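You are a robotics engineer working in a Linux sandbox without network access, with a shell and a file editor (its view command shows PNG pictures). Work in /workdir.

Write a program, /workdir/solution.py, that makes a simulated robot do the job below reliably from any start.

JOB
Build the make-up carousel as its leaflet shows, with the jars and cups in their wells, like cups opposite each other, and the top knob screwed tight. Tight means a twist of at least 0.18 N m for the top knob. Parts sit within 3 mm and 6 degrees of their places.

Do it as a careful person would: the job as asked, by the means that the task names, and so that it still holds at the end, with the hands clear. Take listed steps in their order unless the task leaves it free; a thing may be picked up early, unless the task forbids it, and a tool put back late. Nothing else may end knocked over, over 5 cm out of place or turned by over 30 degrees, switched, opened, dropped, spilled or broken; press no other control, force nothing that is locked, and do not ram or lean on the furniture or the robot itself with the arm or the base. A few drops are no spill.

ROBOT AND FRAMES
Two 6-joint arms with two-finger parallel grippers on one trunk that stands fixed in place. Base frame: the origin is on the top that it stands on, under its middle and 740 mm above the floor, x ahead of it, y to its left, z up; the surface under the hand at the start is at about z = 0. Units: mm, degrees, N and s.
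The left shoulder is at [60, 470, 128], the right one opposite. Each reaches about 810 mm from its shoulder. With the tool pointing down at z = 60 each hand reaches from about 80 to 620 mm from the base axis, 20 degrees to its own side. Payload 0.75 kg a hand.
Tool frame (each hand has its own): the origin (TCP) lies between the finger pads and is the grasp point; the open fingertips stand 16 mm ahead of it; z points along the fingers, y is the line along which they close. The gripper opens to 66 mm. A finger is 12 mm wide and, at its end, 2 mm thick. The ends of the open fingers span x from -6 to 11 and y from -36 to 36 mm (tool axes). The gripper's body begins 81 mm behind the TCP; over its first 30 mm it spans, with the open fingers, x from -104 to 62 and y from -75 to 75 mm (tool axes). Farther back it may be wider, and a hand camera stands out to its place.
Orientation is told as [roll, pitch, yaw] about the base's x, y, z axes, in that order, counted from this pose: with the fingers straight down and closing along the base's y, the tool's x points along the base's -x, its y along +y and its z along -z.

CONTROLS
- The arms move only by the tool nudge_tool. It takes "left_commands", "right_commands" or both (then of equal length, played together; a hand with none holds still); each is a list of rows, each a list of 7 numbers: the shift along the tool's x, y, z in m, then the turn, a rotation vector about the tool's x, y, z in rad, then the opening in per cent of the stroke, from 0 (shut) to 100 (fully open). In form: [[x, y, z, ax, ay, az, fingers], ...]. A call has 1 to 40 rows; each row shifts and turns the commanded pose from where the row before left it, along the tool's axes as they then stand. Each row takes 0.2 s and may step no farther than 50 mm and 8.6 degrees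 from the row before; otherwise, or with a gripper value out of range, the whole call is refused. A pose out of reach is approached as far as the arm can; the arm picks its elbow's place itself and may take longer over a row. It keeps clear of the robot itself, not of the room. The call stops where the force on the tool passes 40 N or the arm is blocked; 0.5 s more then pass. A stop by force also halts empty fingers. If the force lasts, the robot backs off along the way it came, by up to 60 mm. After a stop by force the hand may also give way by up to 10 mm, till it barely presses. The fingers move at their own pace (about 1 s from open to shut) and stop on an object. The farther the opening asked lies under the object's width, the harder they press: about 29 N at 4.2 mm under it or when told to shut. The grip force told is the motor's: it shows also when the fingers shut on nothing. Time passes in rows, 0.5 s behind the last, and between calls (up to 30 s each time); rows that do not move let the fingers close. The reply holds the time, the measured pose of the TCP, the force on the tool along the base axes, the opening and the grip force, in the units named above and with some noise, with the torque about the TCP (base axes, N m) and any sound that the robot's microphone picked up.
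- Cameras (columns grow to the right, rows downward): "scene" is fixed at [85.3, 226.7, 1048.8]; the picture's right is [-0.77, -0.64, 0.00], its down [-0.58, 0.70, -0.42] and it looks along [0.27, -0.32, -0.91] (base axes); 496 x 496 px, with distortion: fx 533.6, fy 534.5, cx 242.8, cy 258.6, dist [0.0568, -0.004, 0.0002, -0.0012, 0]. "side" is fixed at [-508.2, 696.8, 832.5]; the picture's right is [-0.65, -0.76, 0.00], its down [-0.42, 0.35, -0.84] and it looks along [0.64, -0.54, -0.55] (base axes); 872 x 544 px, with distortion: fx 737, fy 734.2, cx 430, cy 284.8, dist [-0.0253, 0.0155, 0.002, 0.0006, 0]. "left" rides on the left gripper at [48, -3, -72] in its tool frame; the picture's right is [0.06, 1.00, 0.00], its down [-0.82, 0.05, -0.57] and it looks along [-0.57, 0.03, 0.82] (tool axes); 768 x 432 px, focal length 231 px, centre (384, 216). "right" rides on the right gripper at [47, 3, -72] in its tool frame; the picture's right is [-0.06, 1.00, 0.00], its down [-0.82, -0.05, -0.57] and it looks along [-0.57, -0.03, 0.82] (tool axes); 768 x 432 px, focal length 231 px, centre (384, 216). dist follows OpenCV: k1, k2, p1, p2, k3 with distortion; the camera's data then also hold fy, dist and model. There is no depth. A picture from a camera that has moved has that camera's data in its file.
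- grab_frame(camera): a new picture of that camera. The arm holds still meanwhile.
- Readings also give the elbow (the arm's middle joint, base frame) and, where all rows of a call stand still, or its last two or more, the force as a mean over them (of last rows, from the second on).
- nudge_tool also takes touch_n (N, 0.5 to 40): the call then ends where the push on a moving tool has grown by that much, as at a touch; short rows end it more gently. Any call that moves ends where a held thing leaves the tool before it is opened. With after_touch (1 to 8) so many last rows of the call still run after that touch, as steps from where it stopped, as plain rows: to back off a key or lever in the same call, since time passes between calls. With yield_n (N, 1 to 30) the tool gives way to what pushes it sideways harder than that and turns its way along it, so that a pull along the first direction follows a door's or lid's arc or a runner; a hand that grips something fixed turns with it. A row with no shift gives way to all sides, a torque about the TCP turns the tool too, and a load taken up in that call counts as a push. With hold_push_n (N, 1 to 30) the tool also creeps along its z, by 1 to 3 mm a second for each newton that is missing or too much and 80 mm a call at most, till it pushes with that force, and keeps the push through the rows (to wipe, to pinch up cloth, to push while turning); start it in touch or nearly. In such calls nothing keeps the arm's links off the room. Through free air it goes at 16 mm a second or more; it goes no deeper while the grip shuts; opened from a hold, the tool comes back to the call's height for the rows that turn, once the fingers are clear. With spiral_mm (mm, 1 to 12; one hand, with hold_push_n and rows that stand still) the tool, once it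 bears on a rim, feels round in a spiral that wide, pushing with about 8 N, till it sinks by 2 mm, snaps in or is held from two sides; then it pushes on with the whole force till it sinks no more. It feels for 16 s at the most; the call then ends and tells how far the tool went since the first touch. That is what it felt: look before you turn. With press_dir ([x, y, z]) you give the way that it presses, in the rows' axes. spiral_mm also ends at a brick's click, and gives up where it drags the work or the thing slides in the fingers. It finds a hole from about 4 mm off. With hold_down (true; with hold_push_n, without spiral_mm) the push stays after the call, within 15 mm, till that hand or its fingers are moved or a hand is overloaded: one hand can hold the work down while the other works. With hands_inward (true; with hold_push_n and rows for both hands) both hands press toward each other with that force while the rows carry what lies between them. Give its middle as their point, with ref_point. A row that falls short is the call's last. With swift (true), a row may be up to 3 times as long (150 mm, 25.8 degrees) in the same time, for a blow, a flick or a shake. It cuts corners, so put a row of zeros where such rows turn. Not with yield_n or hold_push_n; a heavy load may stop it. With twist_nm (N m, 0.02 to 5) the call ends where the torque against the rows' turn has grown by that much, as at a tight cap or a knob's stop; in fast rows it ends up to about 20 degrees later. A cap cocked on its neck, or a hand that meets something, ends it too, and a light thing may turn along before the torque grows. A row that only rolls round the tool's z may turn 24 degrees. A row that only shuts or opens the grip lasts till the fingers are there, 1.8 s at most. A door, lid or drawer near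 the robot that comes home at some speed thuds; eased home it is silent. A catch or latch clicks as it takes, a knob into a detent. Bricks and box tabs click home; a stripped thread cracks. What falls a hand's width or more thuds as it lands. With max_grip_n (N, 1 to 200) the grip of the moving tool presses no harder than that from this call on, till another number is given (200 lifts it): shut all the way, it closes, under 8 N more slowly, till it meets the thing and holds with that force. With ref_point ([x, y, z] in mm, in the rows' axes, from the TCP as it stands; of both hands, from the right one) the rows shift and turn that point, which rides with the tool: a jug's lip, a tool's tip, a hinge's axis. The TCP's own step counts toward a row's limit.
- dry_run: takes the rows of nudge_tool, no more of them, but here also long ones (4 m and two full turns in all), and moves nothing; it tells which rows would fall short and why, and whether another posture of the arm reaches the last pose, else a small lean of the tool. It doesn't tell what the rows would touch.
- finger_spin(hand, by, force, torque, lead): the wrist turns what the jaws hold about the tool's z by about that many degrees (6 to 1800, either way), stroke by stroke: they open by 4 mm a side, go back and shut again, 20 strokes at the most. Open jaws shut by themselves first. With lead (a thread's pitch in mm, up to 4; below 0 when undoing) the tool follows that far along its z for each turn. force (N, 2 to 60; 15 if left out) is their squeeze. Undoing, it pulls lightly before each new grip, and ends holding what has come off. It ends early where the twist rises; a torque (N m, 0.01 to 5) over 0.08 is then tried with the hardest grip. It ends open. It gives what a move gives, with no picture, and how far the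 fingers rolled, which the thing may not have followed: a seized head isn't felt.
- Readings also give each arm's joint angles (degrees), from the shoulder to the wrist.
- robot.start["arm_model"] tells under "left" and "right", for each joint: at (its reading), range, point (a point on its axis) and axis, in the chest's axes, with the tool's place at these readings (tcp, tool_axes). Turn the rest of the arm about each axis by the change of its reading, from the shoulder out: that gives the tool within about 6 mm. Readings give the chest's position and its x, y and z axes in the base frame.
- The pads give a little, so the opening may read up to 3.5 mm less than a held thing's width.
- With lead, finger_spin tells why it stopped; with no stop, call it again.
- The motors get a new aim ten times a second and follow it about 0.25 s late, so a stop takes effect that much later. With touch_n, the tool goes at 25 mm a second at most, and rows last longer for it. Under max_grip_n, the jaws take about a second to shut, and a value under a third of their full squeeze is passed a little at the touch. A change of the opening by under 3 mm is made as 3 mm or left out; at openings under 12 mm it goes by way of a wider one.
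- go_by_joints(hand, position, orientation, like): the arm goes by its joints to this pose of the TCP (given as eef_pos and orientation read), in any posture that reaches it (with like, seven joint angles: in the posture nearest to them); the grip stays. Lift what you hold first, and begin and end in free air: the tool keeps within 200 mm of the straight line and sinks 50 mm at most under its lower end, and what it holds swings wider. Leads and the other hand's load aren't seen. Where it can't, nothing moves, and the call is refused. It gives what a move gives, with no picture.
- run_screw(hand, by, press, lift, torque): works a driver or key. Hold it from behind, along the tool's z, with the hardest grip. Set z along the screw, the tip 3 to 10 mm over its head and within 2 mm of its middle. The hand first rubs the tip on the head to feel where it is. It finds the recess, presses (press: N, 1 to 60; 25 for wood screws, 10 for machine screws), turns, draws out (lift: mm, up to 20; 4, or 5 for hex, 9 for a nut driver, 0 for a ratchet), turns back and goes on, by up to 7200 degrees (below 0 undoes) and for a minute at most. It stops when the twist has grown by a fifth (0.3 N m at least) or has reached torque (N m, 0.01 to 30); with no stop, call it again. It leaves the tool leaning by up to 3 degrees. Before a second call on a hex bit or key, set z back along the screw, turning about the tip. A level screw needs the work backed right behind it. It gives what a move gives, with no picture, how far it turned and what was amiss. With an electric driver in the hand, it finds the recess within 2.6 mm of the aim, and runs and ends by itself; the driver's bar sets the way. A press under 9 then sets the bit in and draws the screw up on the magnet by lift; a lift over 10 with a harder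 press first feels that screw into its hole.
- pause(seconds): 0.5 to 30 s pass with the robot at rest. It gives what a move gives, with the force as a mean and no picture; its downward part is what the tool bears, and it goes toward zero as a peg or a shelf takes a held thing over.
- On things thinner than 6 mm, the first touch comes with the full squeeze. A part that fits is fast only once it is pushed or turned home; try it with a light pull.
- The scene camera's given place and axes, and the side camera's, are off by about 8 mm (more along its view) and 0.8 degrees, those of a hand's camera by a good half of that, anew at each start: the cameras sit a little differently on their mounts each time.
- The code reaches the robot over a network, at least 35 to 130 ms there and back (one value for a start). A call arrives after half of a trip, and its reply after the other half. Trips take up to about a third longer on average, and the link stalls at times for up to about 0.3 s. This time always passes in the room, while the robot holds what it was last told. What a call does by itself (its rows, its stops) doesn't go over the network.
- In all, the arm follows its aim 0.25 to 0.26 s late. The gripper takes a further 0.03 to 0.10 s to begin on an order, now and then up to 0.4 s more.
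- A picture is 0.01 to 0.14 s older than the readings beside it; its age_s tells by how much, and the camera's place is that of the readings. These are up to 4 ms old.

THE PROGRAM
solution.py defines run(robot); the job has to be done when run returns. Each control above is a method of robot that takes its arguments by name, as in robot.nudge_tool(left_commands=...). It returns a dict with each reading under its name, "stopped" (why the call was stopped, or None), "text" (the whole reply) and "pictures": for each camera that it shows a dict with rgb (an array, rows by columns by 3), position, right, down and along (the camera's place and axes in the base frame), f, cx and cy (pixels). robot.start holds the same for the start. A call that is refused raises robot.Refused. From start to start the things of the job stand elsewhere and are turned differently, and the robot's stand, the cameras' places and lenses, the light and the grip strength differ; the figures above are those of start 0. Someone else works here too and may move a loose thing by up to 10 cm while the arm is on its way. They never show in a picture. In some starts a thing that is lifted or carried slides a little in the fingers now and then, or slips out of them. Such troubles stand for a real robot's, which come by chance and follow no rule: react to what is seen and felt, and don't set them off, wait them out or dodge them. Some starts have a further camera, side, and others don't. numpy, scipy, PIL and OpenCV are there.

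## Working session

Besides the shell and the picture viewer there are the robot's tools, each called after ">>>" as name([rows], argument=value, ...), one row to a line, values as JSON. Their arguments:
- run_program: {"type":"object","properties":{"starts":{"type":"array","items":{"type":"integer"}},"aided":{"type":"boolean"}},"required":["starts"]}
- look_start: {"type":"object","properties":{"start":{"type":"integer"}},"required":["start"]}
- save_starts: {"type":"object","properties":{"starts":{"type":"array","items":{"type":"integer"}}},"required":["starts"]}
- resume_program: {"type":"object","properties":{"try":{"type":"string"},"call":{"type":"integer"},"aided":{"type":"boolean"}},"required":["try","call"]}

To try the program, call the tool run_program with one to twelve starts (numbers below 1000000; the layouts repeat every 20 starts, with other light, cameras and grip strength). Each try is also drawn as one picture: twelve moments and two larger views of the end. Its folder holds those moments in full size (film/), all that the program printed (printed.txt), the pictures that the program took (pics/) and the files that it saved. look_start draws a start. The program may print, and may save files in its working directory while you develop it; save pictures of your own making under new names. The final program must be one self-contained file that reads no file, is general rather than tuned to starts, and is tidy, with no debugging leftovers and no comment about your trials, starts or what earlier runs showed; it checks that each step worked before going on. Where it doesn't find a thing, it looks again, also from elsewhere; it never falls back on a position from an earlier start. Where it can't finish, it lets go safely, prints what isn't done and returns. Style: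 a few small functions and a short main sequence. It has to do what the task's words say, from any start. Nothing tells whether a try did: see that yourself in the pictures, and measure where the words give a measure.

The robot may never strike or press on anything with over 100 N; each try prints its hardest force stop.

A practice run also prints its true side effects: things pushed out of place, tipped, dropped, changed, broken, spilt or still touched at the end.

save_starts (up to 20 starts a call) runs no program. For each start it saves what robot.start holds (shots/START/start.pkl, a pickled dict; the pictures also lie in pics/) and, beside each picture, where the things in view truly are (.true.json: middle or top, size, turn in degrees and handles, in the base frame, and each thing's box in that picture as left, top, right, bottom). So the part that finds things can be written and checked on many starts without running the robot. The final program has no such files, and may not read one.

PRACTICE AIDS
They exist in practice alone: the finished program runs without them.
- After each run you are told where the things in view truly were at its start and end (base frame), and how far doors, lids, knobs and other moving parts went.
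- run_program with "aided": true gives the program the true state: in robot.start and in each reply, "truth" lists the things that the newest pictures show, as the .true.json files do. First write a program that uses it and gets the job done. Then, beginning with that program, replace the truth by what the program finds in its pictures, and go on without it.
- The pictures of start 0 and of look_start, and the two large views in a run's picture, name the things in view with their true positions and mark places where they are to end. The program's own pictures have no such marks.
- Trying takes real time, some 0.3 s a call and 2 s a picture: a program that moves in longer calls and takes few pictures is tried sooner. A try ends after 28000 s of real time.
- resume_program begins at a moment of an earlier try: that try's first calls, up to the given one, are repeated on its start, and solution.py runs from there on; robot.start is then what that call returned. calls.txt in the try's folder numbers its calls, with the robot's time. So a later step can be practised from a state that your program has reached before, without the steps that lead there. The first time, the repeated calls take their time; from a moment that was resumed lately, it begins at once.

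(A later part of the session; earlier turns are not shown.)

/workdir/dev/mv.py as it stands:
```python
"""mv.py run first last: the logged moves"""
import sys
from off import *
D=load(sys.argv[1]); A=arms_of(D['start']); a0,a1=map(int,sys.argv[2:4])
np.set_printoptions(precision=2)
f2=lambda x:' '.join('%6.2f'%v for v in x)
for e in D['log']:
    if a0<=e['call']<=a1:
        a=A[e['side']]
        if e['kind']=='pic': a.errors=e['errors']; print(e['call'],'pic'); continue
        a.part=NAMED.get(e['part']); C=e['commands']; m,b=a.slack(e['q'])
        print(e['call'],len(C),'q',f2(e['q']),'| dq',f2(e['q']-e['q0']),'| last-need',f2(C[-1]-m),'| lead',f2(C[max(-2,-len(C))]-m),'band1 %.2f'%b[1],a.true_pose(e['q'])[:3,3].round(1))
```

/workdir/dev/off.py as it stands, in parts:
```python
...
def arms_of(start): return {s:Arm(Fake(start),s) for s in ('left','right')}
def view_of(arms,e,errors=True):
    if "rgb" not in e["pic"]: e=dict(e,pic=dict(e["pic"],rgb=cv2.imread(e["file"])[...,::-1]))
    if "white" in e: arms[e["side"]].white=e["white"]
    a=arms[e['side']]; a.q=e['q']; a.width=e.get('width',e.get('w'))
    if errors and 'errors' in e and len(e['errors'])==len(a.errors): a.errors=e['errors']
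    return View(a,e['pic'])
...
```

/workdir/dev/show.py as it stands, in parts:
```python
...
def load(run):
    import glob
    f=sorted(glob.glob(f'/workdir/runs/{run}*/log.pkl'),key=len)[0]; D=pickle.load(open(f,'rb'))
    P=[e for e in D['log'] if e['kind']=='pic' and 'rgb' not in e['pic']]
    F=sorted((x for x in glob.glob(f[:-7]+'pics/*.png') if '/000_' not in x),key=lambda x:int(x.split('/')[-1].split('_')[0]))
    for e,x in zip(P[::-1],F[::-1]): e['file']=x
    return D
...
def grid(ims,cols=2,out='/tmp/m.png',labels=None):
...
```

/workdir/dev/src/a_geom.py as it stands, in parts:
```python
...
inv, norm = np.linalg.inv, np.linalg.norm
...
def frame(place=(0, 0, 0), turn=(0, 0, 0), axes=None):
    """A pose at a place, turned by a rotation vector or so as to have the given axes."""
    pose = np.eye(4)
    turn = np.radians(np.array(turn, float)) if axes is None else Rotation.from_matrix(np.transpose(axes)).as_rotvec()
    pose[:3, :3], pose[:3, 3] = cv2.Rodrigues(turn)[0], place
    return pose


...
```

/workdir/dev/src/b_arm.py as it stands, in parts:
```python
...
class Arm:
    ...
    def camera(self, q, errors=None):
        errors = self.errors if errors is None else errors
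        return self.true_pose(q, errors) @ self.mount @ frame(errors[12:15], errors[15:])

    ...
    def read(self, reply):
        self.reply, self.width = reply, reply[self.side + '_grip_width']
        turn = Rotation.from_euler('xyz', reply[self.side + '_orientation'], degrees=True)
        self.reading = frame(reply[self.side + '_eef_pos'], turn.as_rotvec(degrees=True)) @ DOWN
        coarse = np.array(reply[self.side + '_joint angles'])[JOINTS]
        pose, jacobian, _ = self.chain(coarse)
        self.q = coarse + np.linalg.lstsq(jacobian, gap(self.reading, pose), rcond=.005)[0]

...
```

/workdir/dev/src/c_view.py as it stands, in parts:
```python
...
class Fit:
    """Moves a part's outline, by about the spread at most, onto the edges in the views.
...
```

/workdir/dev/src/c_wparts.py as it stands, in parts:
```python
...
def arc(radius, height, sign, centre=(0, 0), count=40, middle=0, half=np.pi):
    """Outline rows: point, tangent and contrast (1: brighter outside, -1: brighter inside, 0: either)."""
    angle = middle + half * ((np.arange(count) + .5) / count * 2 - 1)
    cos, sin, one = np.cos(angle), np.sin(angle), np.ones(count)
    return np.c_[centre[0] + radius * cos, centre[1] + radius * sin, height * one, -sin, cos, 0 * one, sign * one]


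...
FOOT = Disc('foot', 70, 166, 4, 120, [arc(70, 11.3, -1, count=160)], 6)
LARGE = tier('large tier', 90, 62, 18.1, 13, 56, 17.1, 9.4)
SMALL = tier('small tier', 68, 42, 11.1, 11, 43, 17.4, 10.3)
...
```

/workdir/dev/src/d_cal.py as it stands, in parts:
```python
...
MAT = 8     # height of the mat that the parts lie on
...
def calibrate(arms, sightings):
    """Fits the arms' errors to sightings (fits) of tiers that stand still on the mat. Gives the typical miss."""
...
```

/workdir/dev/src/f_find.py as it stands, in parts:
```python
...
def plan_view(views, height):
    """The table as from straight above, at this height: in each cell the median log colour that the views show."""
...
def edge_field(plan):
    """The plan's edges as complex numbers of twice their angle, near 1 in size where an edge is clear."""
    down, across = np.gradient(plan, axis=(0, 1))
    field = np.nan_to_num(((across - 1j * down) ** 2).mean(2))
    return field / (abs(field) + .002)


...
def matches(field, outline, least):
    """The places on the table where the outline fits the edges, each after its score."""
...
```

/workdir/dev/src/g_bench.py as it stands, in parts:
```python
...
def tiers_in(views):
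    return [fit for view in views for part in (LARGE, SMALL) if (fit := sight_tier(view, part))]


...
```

View /tmp/a.png

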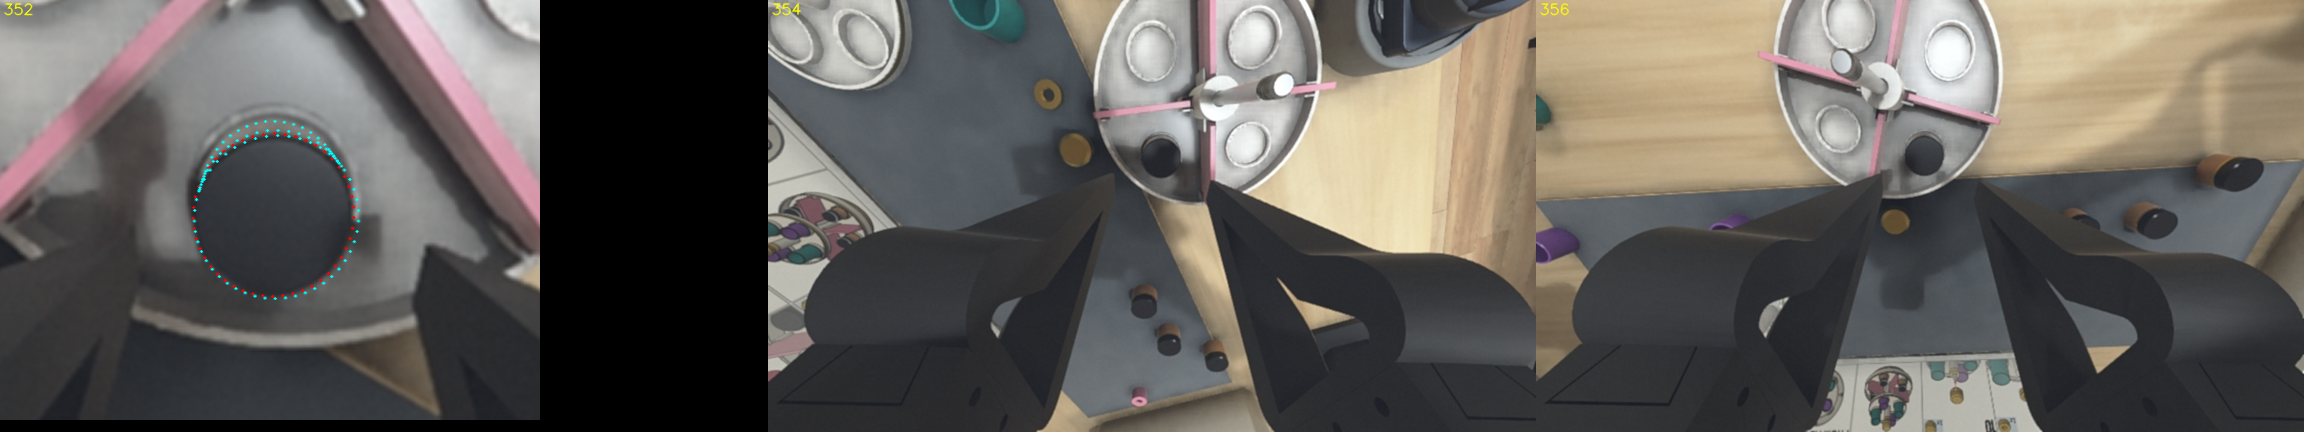

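View /tmp/b.png

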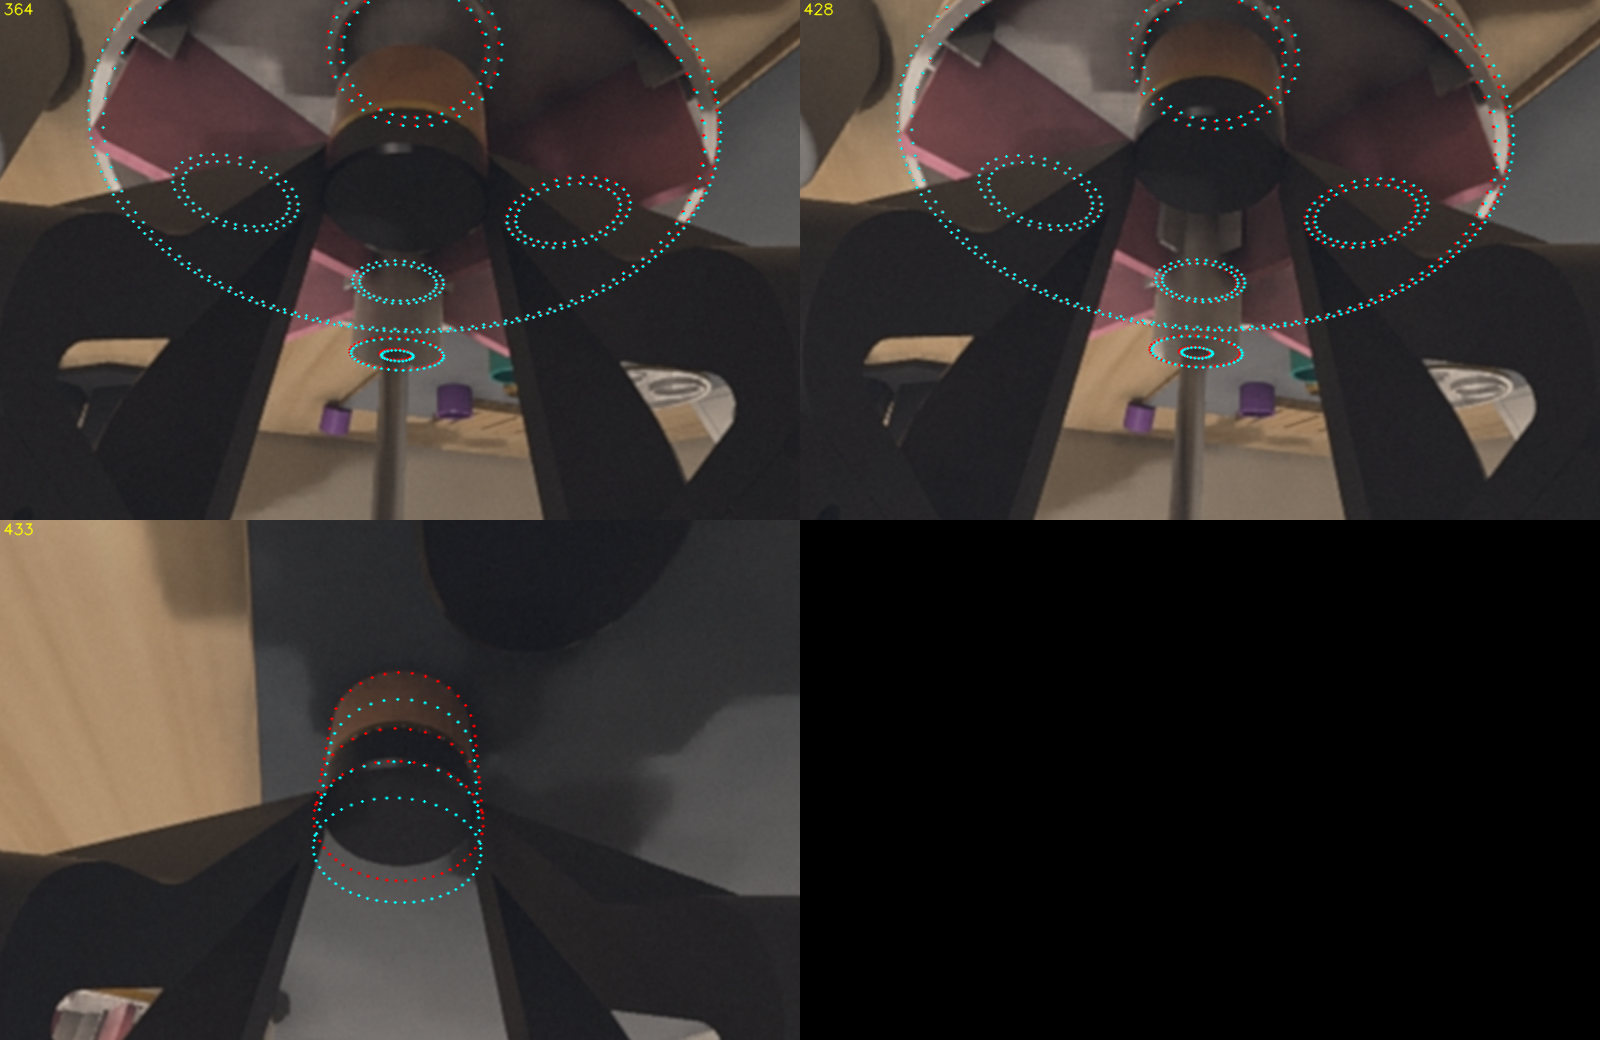

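View /tmp/c.png

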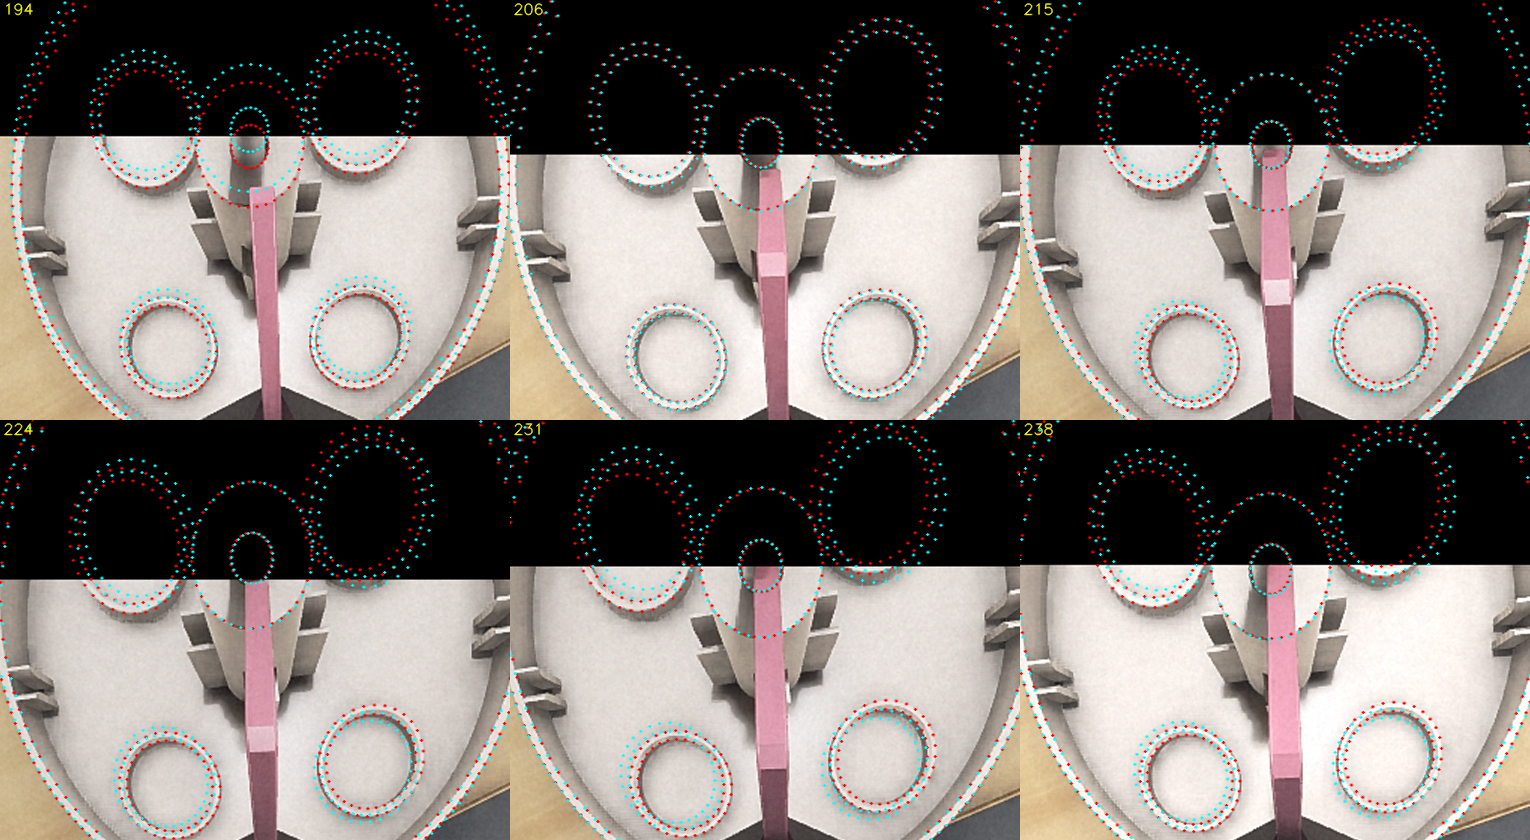

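```bash
cd /workdir/dev; python3 mv.py 026_start22 190 206; sed -n 110,135p ../runs/026_start22/printed.txt | cut -c1-170; head -4 ../runs/026_start22/printed.txt | cut -c1-400
```

```text
190 8 q  30.67   7.49 111.53  -9.60  67.91 -53.52 | dq  -0.11  -2.64  -1.93   0.34   4.33  -1.06 | last-need   0.08   0.24  -0.03   0.02   0.07   0.28 | lead   0.08  -0.33  -0.41   0.15   0.25   0.12 band1 0.57 [ 366.3 -323.9   76.2]
191 38 q  59.54  21.35  65.02  23.99  96.47  89.76 | dq  28.88  13.87 -46.51  33.59  28.56 143.28 | last-need  -0.11   0.77  -0.40   0.01  -0.01  -0.06 | lead  -0.01   1.50  -0.78   0.16   0.17   0.10 band1 0.73 [220.2 -38.2 222.4]
193 11 q  59.29  25.01  82.29  24.99  77.13  80.38 | dq  -0.23   3.61  17.36   1.00 -19.38  -9.38 | last-need   0.20   0.26   0.55  -0.25  -0.15   0.47 | lead   0.27   1.00   0.93  -0.12  -0.33   0.31 band1 0.74 [222.8 -34.6 103.8]
194 pic
195 6 q  60.22  24.37  83.46  22.70  75.33  82.56 | dq   0.93  -0.64   1.17  -2.29  -1.80   2.18 | last-need   0.38   0.63   0.45  -0.53  -0.15  -0.19 | lead   0.48   0.20   0.83  -0.68  -0.33  -0.03 band1 0.74 [225.2 -29.4  97.6]
196 8 q  60.23  24.38  83.60  22.31  75.82  82.43 | dq   0.01   0.01   0.14  -0.39   0.49  -0.13 | last-need   0.13   0.62   0.31  -0.14  -0.06  -0.06 | lead   0.23   0.62   0.31  -0.14   0.12  -0.06 band1 0.74 [224.8 -32.1  96.4]
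197 8 q  60.30  24.41  83.56  22.11  75.75  82.38 | dq   0.07   0.03  -0.05  -0.20  -0.07  -0.06 | last-need   0.35   0.58   0.35   0.06  -0.41  -0.00 | lead   0.45   0.58   0.35   0.06  -0.59  -0.00 band1 0.74 [225.  -31.9  96.1]
198 8 q  60.35  24.46  83.52  22.03  75.48  82.26 | dq   0.05   0.05  -0.03  -0.07  -0.27  -0.12 | last-need   0.50   0.54   0.38   0.14  -0.22   0.12 | lead   0.60   0.54   0.38   0.14  -0.40   0.12 band1 0.74 [225.4 -31.   95.7]
199 8 q  60.41  24.45  83.55  21.97  75.23  82.32 | dq   0.05  -0.01   0.03  -0.07  -0.25   0.06 | last-need   0.58   0.55   0.35   0.21   0.05   0.06 | lead   0.68   0.55   0.35   0.21   0.23   0.06 band1 0.74 [225.6 -30.4  95.5]
200 8 q  60.41  24.47  83.33  21.92  75.70  82.68 | dq   0.00   0.03  -0.22  -0.05   0.47   0.36 | last-need   0.71   0.52   0.57   0.25  -0.39  -0.30 | lead   0.81   0.52   0.57   0.25  -0.21  -0.30 band1 0.74 [225.3 -30.8  96.4]
201 8 q  60.39  24.44  83.43  21.91  75.72  82.46 | dq  -0.02  -0.03   0.09  -0.01   0.02  -0.22 | last-need   0.83   0.55   0.48   0.27  -0.11  -0.08 | lead   0.93   0.55   0.48   0.27   0.07  -0.08 band1 0.74 [225.2 -31.3  96.2]
202 10 q  60.43  25.59  84.64  22.17  73.47  81.94 | dq   0.04   1.15   1.21   0.27  -2.25  -0.52 | last-need   0.18   0.19   0.41   0.23  -0.07  -0.34 | lead   0.21   0.93   0.79   0.37  -0.25  -0.50 band1 0.74 [225.5 -30.3  80.8]
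203 7 q  62.46  24.85  84.81  17.34  72.10  85.82 | dq   2.03  -0.74   0.17  -4.83  -1.38   3.87 | last-need   0.55   0.73   0.29  -0.06  -0.06  -0.26 | lead   0.65   0.39   0.67  -0.21  -0.24  -0.10 band1 0.74 [224.8 -29.5  80.7]
204 9 q  65.04  24.72  84.41  10.97  70.96  90.97 | dq   2.58  -0.13  -0.40  -6.37  -1.13   5.15 | last-need   0.95   0.98   0.60  -0.00  -0.05  -0.39 | lead   1.05   1.73   0.75  -0.15  -0.23  -0.23 band1 0.74 [225.3 -27.3  78.9]
205 8 q  60.56  24.58  82.73  21.95  76.32  82.72 | dq  -4.48  -0.14  -1.68  10.98   5.36  -8.25 | last-need   0.03  -0.00   0.46   0.10  -0.10   0.11 | lead  -0.07  -0.69   0.08   0.25   0.08  -0.05 band1 0.74 [224.1 -29.6  98.7]
206 pic
!! 515#244 insert divider: the divider does not go into its place
!! 515#244 divider x6
Trouble: the divider does not go into its place.
 set down [371.8 -332.7 10.9]
   held 3.0 #250 [0.3 -1.7 0.1 2.4 0.4 0.1] 0.64 0.42
   move [0.9 -0.8 3.9] [-1.8 0.0 10.1]
   move [1.0 0.3 9.8] [-6.0 -2.3 23.7]
   sight #255 [-1.1 0.1 0.0 -0.0 -0.0 0.7] 0.70 1.00
   base #262 [-2.8 2.4 0.0 -0.1 -0.0 2.9] 0.79 0.20
survey 12 pictures [247.5 -400.5] [529.5 439.5] sma(445,-183,8) div(461,-333,11) div(415,-333,11) div(506,-333,11) div(373,-349,11) tal(262,-311,8) tal(378,-77,8) low(121
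 plan divider -3.24 0 cpu 0.31
 pick divider right [373.8 -349.2 11.0] tilt 0.00 lean 10.00 yaw 95.95 t 586.90
   sight #293 [-0.7 0.4 0.1 0.1 -0.0 -5.2] 0.90 1.00
   settle 1 [-0.8 -0.0 -1.4]
   sight #296 [-0.1 1.1 -0.1 -0.2 -0.0 0.1] 0.77 1.00
   move [-1.3 -0.7 -2.2] [-0.3 -0.4 -0.3]
   grip 2.80 33.10
 insert [206.1 -6.0 28.0] yaw -11.14
   held 2.8 #303 [1.1 -0.1 -0.0 -0.0 1.8 -0.1] 0.79 0.47
   base #303 [2.9 -2.4 -0.4 0.0 0.1 -0.7] 0.79 0.48
   settle 7 [0.8 0.8 -2.4]
   move [0.7 0.7 -1.1] [0.4 1.5 -0.4]
   move [2.7 0.2 -0.1] [1.9 1.0 -0.3]
   move [4.1 -0.9 -1.8] [1.2 -0.4 -0.7]
   move [5.3 -0.9 1.5] [0.0 -3.0 -0.2]
   base #317 [0.4 -0.1 -0.6 0.0 0.1 -0.4] 0.87 0.43
STEP 0  call 2 t 1.70
calibrated 20 0.39
survey 24 pictures [247.5 -400.5] [529.5 439.5] lar(425,246,8) sma(445,-183,8) foo(414,43,8) div(371,-333,11) div(506,-333,11) div(461,-333,11) div(415,-333,11) rin(179,254,0) tal(262,-311,8) tal(377,-77,8) low(338,-182,8) low(121,-250,0) jar(307,-63,8) jar(280,189,8) jar(279,279,8) jar(555,-31,0) kno(292,20,8) sle(438,425,8) col(273,109,8)
 pick foot left [414.2 43.4 8.0] tilt 0.00 lean 12.00 yaw -59.99 t 154.20
```

```bash
cd /workdir/dev; cat > t30.py <<'E'
import re,sys,glob,numpy as np
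np.set_printoptions(precision=1,suppress=True,linewidth=200)
v=lambda s:np.array(list(map(float,s.split())))
for f in sorted(glob.glob('../runs/%s_start*/printed.txt'%sys.argv[1])):
    L=open(f).read().split('\n'); print(f.split('/')[2])
    for i,l in enumerate(L):
        if l.startswith(' pick divider'):
            j=i+1
            while j<len(L) and not L[j].startswith((' insert',' pick','STEP')): j+=1
            if j==len(L) or not L[j].startswith(' insert'): continue
            m=re.match(r' insert \[(.*)\] yaw (.*)',L[j]); seat=v(m[1]); yaw=float(m[2])
            a=np.arctan2(seat[1]-3,seat[0]-162); a=np.radians(yaw if np.cos(a-np.radians(yaw))>0 else yaw+180); R=np.array([[np.cos(a),np.sin(a),0],[-np.sin(a),np.cos(a),0],[0,0,1]])
            out='  %s lean%s yaw%4d %s'%(l.split()[2][0],l.split('lean')[1].split('.')[0],yaw,'out' if abs((np.degrees(a)-yaw+90)%360-90)<1 else 'in ')
            for k in L[j+1:j+9]:
                if k.startswith(('!!','STEP',' p')): break
                x=re.findall(r'\[(.*?)\]',k)
                if k.startswith('   held'):
                    if 'held' in out: out+=' RETRY'; break
                    d=v(x[0]); out+=' held %s p%.1f %s'%(R@d[:3],(R@d[3:])[1],k.split()[-2])
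                if k.startswith(('   settle','   move')): out+=' '+str(R@v(x[0]))
            print(re.sub(r'\[ +','[',re.sub(r' +',' ',out)))
E
python3 t30.py 026
```

```text
026_start10
 r lean 10 yaw -22 out held [-0.1 0.1 0. ] p-0.1 1.00 [0.2 -0.1 2.5] [0.1 -0.3 1. ] [0.4 0.6 0.4] [1. -0.4 1. ] [0.7 0.9 2.5]
 r lean 10 yaw 68 in held [-0.2 0.2 -0.2] p0.2 0.96 [-0.2 -0.2 0. ] [0.2 0.4 0.7] [0. -0.9 0.6] [-0.3 -1. 0.5] [0.3 -1. 2.3]
 r lean 10 yaw -22 out held [1.1 -0.1 -0.7] p1.7 1.00 [-0.1 0.1 0.7] [-0. 0.6 0.6] [0.5 0.4 0.3] [-0.1 0.1 -1.6] [1.1 0.4 1.8]
 r lean 10 yaw -22 out held [1. -0. -0.7] p1.4 1.00 [0.3 0.2 0.9] [0.2 0.2 -0.3] [0.4 0.1 0.3] [0.9 -0.2 0.3] [2.3 0.6 2.7]
026_start11
 r lean 10 yaw -2 out held [0.2 -0.3 -0.1] p0.3 0.93 [-0.2 -0.9 -0.6] [-0.6 -0.8 2. ] [-0.4 1. 1.1] [-0. 0.4 -0.1] [0.2 1.6 6.8]
 r lean 10 yaw 89 in held [-0.1 0.1 -0.1] p0.5 0.96 [0.2 -0.3 -0.1] [-1.1 0.6 1.3] [-0.2 1. 0.7] [0.6 0.9 0.3] [0.7 1.2 2.5]
 r lean 10 yaw-133 out held [0.9 0. -0.8] p1.3 0.93 [-0.4 0.4 0.3] [0.1 -0.4 -0.1] [-0.5 -0.3 -0.1] [1.1 0.2 -0.1] [-0.4 -1.2 2.3]
 r lean 10 yaw 44 in held [-0.4 0.3 0.6] p0.3 0.88 [-0.1 -0. -0.1] [0.4 0.6 0.1] [0.9 0.6 -0.2] [0.4 0.1 -0.5] [0.6 -1.3 5.6]
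026_start12
 r lean 10 yaw -23 out held [0.1 -0.1 -0.2] p-0.2 1.00 [-0.3 -0.3 0.6] [0. 0. 0.7] [1.3 -0.7 0.5] [2. 0.2 0. ] [0.6 0.6 2.3]
 r lean 10 yaw 67 in held [-0.2 0.2 -0.1] p-0.4 0.92 [-0.2 0. -0.2] [1.3 0. -0.8] [0.9 -0.7 1.2] [-0.2 -0.8 0. ] [-0.4 -2.1 4.2]
 r lean 10 yaw -25 out held [1.3 -0.2 -0.7] p1.5 1.00 [1.5 0.1 0.2] [0.5 0.1 1. ] [-0.1 -1.2 -0.8] [-0. 0.3 0.2] [0.8 -0.2 2.9]
 r lean 10 yaw -25 out held [0. -0.1 0. ] p-0.0 0.96 [0.4 -0. 1.8] [0.2 -0.8 1.3] [0.6 0.4 -0.9] [-0.1 0.5 0.7] [-0.3 -0. 2.3]
026_start14
026_start15
 r lean 10 yaw -63 out held [-0. 0.1 -0.5] p-0.2 0.96 [-0.4 0.2 0.5] [0.4 -0.4 1.1] [0.4 0.3 1.1] [0.9 0. 1.6] [1.1 1. 3.1]
 r lean 10 yaw -17 out held [0.2 0.1 -0.4] p0.3 0.96 [0. -0.1 2.3] [0.4 1.2 1.1] [0.7 0.1 0.5] [-0.3 -0.6 0.1] [0.1 0.3 2.9]
 r lean 10 yaw -17 out held [0. 0.2 -0.3] p0.1 0.93 [0.3 -0.2 1.2] [0.2 -0.4 0.2] [-0.3 1. -0.5] [0.8 0.9 -0.8] [0.3 0.8 3. ]
 r lean 10 yaw -17 out held [0.2 -0. -0.4] p0.2 1.00 [-0. -0.2 0.4] [0. -1. 1.5] [0.3 -0.2 0.2] [0.4 0.2 -0.1] [-0.1 0.6 2.7]
026_start17
 r lean 10 yaw -24 out held [0.3 -0.3 -0.2] p0.4 1.00
 r lean 10 yaw -25 out held [1.6 -0.2 -0.8] p2.6 0.96
 r lean 10 yaw -25 out held [-0.7 -0.2 0.3] p-0.9 0.96
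 r lean 10 yaw -24 out held [-1.7 -0.2 1.9] p-1.8 0.67
 r lean 10 yaw -24 out held [0.9 -0.1 0.3] p1.6 0.75
 r lean 10 yaw -24 out held [-0.1 -0.2 0.4] p-0.3 1.00
026_start19
 r lean 10 yaw -62 out held [0.4 0.4 -0.1] p0.3 0.57 [-0.2 0. 0.9] [-0.8 1.2 -0.2] [-0.3 0.6 0.6] [-0.3 0.8 0.1] [-0.6 1.8 3.5]
 r lean 10 yaw -16 out held [1. -0.1 -0.7] p1.0 0.96 [-0.4 0.2 0.6] [-0.4 0.6 -0.6] [-0. 0.5 0.7] [0.5 0.6 -0.1] [1.3 0.8 3.9]
 r lean 10 yaw -15 out held [0.4 -0.1 -0.2] p0.2 0.96 [-0.1 -0.1 -0.6] [0.1 -0.2 0.2] [0.8 0.1 0.8] [0.7 0.2 -0.2] [0.8 1.6 3.9]
 r lean 10 yaw -14 out held [0. 0. -0.5] p-0.3 0.93 [-0.1 0.4 0.1] [0.5 0.5 0.5] [-0.1 1. -0.5] [-0. 0.8 0.1] [0.4 0.9 3.4]
026_start22
 r lean 10 yaw -26 out held [1.7 0.2 -0.1] p2.6 1.00 [2.3 -0.1 4.5] [2.1 0.9 1.1] [4.2 1.3 5.3] [7.6 3.6 9. ] RETRY
 r lean 10 yaw -11 out held [1.1 0.1 0. ] p1.8 0.79 [0.6 0.9 -2.4] [0.6 0.8 -1.1] [2.6 0.7 -0.1] [4.2 -0.1 -1.8] [5.4 0.1 1.5]
 r lean 10 yaw 77 in held [-0.2 -0.6 -0.3] p0.1 1.00 [0.2 0. -0.7] [0.9 0.1 -0.6] [-0.6 -0.5 0.9] [0.2 0.1 0.4] [-0.2 -0.2 2.6]
 r lean 10 yaw -12 out held [0.3 -0.3 -0.2] p0.1 1.00 [-0. -0.3 0. ] [-0.3 0. -1.2] [-1.6 0.1 -0.6] [-0.9 0.1 -0.4] [0.7 0.8 2.8]
 r lean 10 yaw -11 out held [-0.1 -0. -0.3] p-0.4 0.93 [0.2 -1.2 1.6] [1.3 1.2 -1.6] [-0.2 0.9 -0.1] [0.2 1.1 -1.9] [1. 1. 2.5]
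026_start27
 r lean 10 yaw 4 out held [-0. -0.4 0.3] p0.0 0.75 [0.1 -0.7 2.1] [0.4 -0.2 -0.5] [-0.4 -0.4 0.6] [-0.2 0.2 0.8] [0.1 1. 3. ]
 r lean 20 yaw 95 in held [-0.5 0. 0.8] p-1.8 0.92 [-0.2 0.4 -0.5] [-0.5 0.7 -0.7] [0.6 0.8 -1.6] [1.5 1. -0.2] [1.3 1.5 3.2]
 r lean 10 yaw-130 out held [1.1 0.1 -0.2] p1.6 0.89 [-0. -0.3 0.3] [-1.4 -0.9 -0.4] [0.8 -1. -0.6] [0.8 -0.6 -0.2] [-0.1 -2.3 3. ]
 r lean 10 yaw-131 out held [0.8 -0.2 -0.4] p1.2 0.93 [-0.4 -0.4 0.5] [-1. -1.3 0.8] [0.1 0.2 -0.5] [0.3 -0.1 -0.6] [0. -0.6 2.7]
026_start33
 r lean 10 yaw -22 out held [0. -0.3 -0.2] p0.0 0.96 [0.2 -1.5 1.8] [0.2 0.3 0. ] [-0.1 -0. 0.5] [0. 0.2 0.9] [0.4 0.9 2.9]
 r lean 10 yaw 68 in held [-0.6 0.3 0.5] p-1.7 1.00 [0.1 -0.2 -0.3] [-0.9 -0.8 1.5] [-0.7 -0.4 1.9] [0.2 -0.6 1. ] [-0.1 -0.9 3.2]
 r lean 10 yaw -22 out held [1.9 -0.3 -0.9] p2.8 0.96 [-0.2 -0.2 2.5] [-0.4 -0.3 1.1] [-0.8 1. -1.3] [-0.8 -0.4 -0.4] [-0.8 0.7 3.2]
 r lean 10 yaw -22 out held [-0.1 -0.2 -0.3] p-0.4 1.00 [0.5 0.2 -0.1] [0.3 0.3 1.5] [0.7 0.9 0.5] [0.5 1.1 0.1] [0.2 1.2 2.2]
026_start4
 r lean 10 yaw 0 out held [0.9 -0.1 -0.2] p1.3 0.96 [0.1 -0.2 0. ] [0.9 1. -2.2] [0.1 1.3 -1.6] [0.7 1.4 -1.5] [0.8 0.4 4. ]
 r lean 10 yaw 91 in 
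 r lean 10 yaw 91 in held [-0.2 0. -0.1] p0.2 0.96 [-0.4 0.2 -0.3] [-0.8 0.6 0.6] [2. 1.6 1.7] [-0.2 1.6 -0.4] [0.2 1.5 3.2]
 r lean 10 yaw-135 out held [0.7 0.4 -0.8] p1.1 0.71 [0.4 -0.2 -0.1] [0.5 -2.9 6.4] [0.6 -2.6 9.1] RETRY
026_start8
 r lean 10 yaw -62 out held [1. 0. -0.5] p1.3 1.00 [0.2 -0.3 0.6] [-1.3 0.9 0.9] [-0.3 0.1 0.2] [-0.5 0.8 0.4] [0.8 0.8 3.1]
 r lean 10 yaw -13 out held [0.8 -0.2 -0.5] p0.8 1.00 [0. 0.4 -1.7] [-0.1 -0.6 -1. ] [0.3 0.3 0.3] [-0. 0.2 -0.8] [0.6 0.6 3.1]
 r lean 10 yaw -12 out held [0.1 -0.2 -0.5] p-0.3 0.86 [0.3 -0. 2. ] [0.6 -0.4 0.6] [-0.3 -1.1 0.8] [0.4 -1. -0.3] [-0.4 0.6 2.3]
 r lean 10 yaw -11 out held [1.9 0.1 -0.7] p2.8 0.77 [0. -0.2 1.2] [-1.5 -0. -0.2] [-1.4 -0.2 -0.4] [-1.6 0.6 3. ] [1.8 0.9 6.3]
```

```bash
cd /workdir/dev; for s in 11 27; do grep -n -B4 -A3 "^!!.*foot is no longer" ../runs/026_start$s/printed.txt | cut -c1-130; done; cat show.py | head -30
cat > t31.py <<'E'
from off import *
import off
G=off.__dict__
def mismatch(D,A):
    P={'left':[],'right':[]}
    c0,c1=D['check'][1]['call']-8,D['check'][min(9,len(D['check'])-1)]['call']+60
    for e in D['log']:
        if e['kind']=='pic' and c0<e['call']<c1:
            for f in e['fits']:
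                if f['what']=='base' and f['support']>.7 and f['seen']>.3:
                    a=A[e['side']]; rel=inv(a.camera(e['q'],e['errors']))@f['pose']; P[e['side']].append((a.camera(e['q'])@rel)[:2,3])
    return np.median(P['left'],0)-np.median(P['right'],0) if all(P.values()) else None
def foot(view):
    part=FOOT
    field=edge_field(cv2.GaussianBlur(plan_view([view],20),(5,5),1.2))
    rim=np.vstack([arc(part.radius*size,0,0,count=90) for size in (.96,1,1.04)])
    fits=[Fit([view],part,frame((*place,MAT)),[15,15,15,3,3,1],(8,6,4,3,2,1.5)) for _,place in sorted(matches(field,rim,.25),key=lambda m:-m[0])[:3]]
    return fits
for run in sys.argv[1:] if (sys:=__import__('sys')) else 0:
    D=load('026_start'+run); A=arms_of(D['start']); E=[e for e in D['log'] if e['kind']=='pic'][:24]
    V=[]
    for e in E: e=dict(e); e.pop('white'); V.append(view_of(A,e,False))
    S=tiers_in(V); print(run,{s:{p.name[0]:sum(f.view.arm.side==s and f.part is p for f in S) for p in (LARGE,SMALL)} for s in A},end=' ')
    calibrate(list(A.values()),S); print(mismatch(D,A))
E
python3 t31.py 4 8 10 11 12 15 17 19 22 27 33 14 | grep -v calibrated
```

```text
14-   move [3.3 -0.0 2.5] [-0.2 0.6 -0.4]
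15-   sight #99 [-1.9 -1.4 0.1 -0.0 0.0 -0.0] 0.91 0.43
16- pick foot right [163.6 -89.2 0.1] tilt 0.00 lean 0.00 yaw 74.69 t 219.10
17-   sight #106 [6.3 2.2 0.6 0.0 -0.0 -0.0] 0.11 0.98
18:!! 235#106 pick foot: the foot is no longer there
19-Trouble: the foot is no longer there.
20-survey 12 pictures [244.5 -406.5] [523.5 430.5] lar(425,237,8) sma(438,-186,8) foo(143,3,0) div(453,-337,11) div(363,-336,11) d
21- pick foot right [143.5 3.4 0.0] tilt 0.00 lean 0.00 yaw 80.09 t 282.70
13-   move [3.8 1.5 2.4] [-0.1 4.6 -0.3]
14-   sight #98 [-1.4 -1.0 -2.0 -0.1 -0.0 0.0] 0.91 0.51
15- pick foot right [164.4 -86.3 -2.0] tilt 0.00 lean 0.00 yaw 71.36 t 220.90
16-   sight #105 [3.3 0.2 -0.1 -0.0 -0.0 -0.0] 0.11 0.95
17:!! 235#105 pick foot: the foot is no longer there
18-Trouble: the foot is no longer there.
19-survey 12 pictures [247.5 -406.5] [526.5 430.5] lar(427,235,8) sma(439,-189,8) foo(156,-153,0) div(363,-338,11) div(407,-339,11
20- pick foot right [156.7 -153.8 0.0] tilt 0.00 lean 0.00 yaw 80.00 t 284.20
import pickle,numpy as np,cv2
def load(run):
    import glob
    f=sorted(glob.glob(f'/workdir/runs/{run}*/log.pkl'),key=len)[0]; D=pickle.load(open(f,'rb'))
    P=[e for e in D['log'] if e['kind']=='pic' and 'rgb' not in e['pic']]
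    F=sorted((x for x in glob.glob(f[:-7]+'pics/*.png') if '/000_' not in x),key=lambda x:int(x.split('/')[-1].split('_')[0]))
    for e,x in zip(P[::-1],F[::-1]): e['file']=x
    return D
def pics(run,tag=None): return [e for e in load(run)['log'] if e['kind']=='pic' and (tag is None or e['tag']==tag)]
def grid(ims,cols=2,out='/tmp/m.png',labels=None):
    h=max(i.shape[0] for i in ims);w=max(i.shape[1] for i in ims)
    W=np.zeros((h*((len(ims)+cols-1)//cols),w*cols,3),np.uint8)
    for j,i in enumerate(ims):
        i=np.ascontiguousarray(i)
        if i.ndim==2: i=np.dstack([i]*3)
        if labels: cv2.putText(i,str(labels[j]),(3,14),0,.5,(255,255,0),1,cv2.LINE_AA)
        W[(j//cols)*h:(j//cols)*h+i.shape[0],(j%cols)*w:(j%cols)*w+i.shape[1]]=i
    cv2.imwrite(out,W[:,:,::-1])
def zoom(im,c,half,s):
    hx,hy=(half,half) if np.isscalar(half) else half
    M=np.array([[s,0,-(c[0]-hx)*s],[0,s,-(c[1]-hy)*s]],float)
    return cv2.warpAffine(im,M,(int(2*hx*s),int(2*hy*s)),flags=cv2.INTER_CUBIC)
def scatter(sets,size=(330,300),lim=None,title=''):
    im=np.full((size[1],size[0],3),255,np.uint8); A=np.vstack([s for s in sets if len(s)])
    lo,hi=(A.min(0),A.max(0)) if lim is None else map(np.array,lim); f=lambda p:(int(10+(p[0]-lo[0])/(hi[0]-lo[0]+1e-9)*(size[0]-20)),int(size[1]-10-(p[1]-lo[1])/(hi[1]-lo[1]+1e-9)*(size[1]-20)))
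    cv2.line(im,f((0,lo[1])),f((0,hi[1])),(180,180,180)); cv2.line(im,f((lo[0],0)),f((hi[0],0)),(180,180,180))
    for s,c in zip(sets,[(255,0,0),(0,140,0),(0,0,255),(200,0,200),(0,0,0)]):
        for p in s: cv2.circle(im,f(p),2,c,-1)
    cv2.putText(im,f'{title} x[{lo[0]:.2f},{hi[0]:.2f}] y[{lo[1]:.2f},{hi[1]:.2f}]',(3,14),0,.42,(0,0,0),1,cv2.LINE_AA); return im
[-0.7 -2.5]
[-0.2 -2. ]
[-0.4 -1. ]
[-0.9 -1.2]
[ 0.  -0.5]
[-0.3 -1.6]
None
[-1.4 -1. ]
[-2.1  1.5]
[-1.5 -1.6]
[-1.1 -1.3]Traceback (most recent call last):
  File "/workdir/dev/t31.py", line 24, in <module>
    calibrate(list(A.values()),S); print(mismatch(D,A))
                                         ~~~~~~~~^^^^^
  File "/workdir/dev/t31.py", line 6, in mismatch
    c0,c1=D['check'][1]['call']-8,D['check'][min(9,len(D['check'])-1)]['call']+60
          ~~~~~~~~~~^^^
IndexError: list index out of range
```

```bash
cd /workdir/dev; sed -i "s/c0,c1=D\['check'\]\[1\]/if len(D['check'])<2: return\n    c0,c1=D['check'][1]/" t31.py; python3 t31.py 14 17 4 22 | tr '\n' ' ' | sed 's/calibrated/\n cal/g'; python3 - <<'E'
from off import *
D=load('026_start17'); A=arms_of(D['start']); E=[e for e in D['log'] if e['kind']=='pic'][:24]
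for a in A.values(): pass
print([e['errors'] for e in (E[0],E[6])])
V=[view_of(A,e) for e in E]
grid([cv2.resize(np.uint8(v.rgb),None,fx=.5,fy=.5,interpolation=cv2.INTER_AREA) for v in V],4,labels=list(range(24)))
E
```

```text
14 {'left': {'l': 10, 's': 0}, 'right': {'l': 0, 's': 10}} 
 cal 20 0.64 None 17 {'left': {'l': 11, 's': 0}, 'right': {'l': 0, 's': 11}} 
 cal 22 0.72 None 4 {'left': {'l': 10, 's': 1}, 'right': {'l': 0, 's': 11}} 
 cal 22 0.47 [-0.7 -2.5] 22 {'left': {'l': 9, 's': 0}, 'right': {'l': 0, 's': 11}} 
 cal 20 0.39 [-2.1  1.5] [array([ 0. ,  0.1,  0. , -3.6,  1.6,  0.9,  0. , -0. , -1. ,  0.3, -0.1, -0. ,  1.1,  4.8, -0.1,  0.2,  0.1,  0. ]), array([ 0. , -0.1, -0. ,  1.3,  0.5, -4. ,  0. ,  0. , -1.4,  0.2,  0.1,  0. , -4.7,  0.6, -4.8, -0.7,  0. , -0.1])]
```

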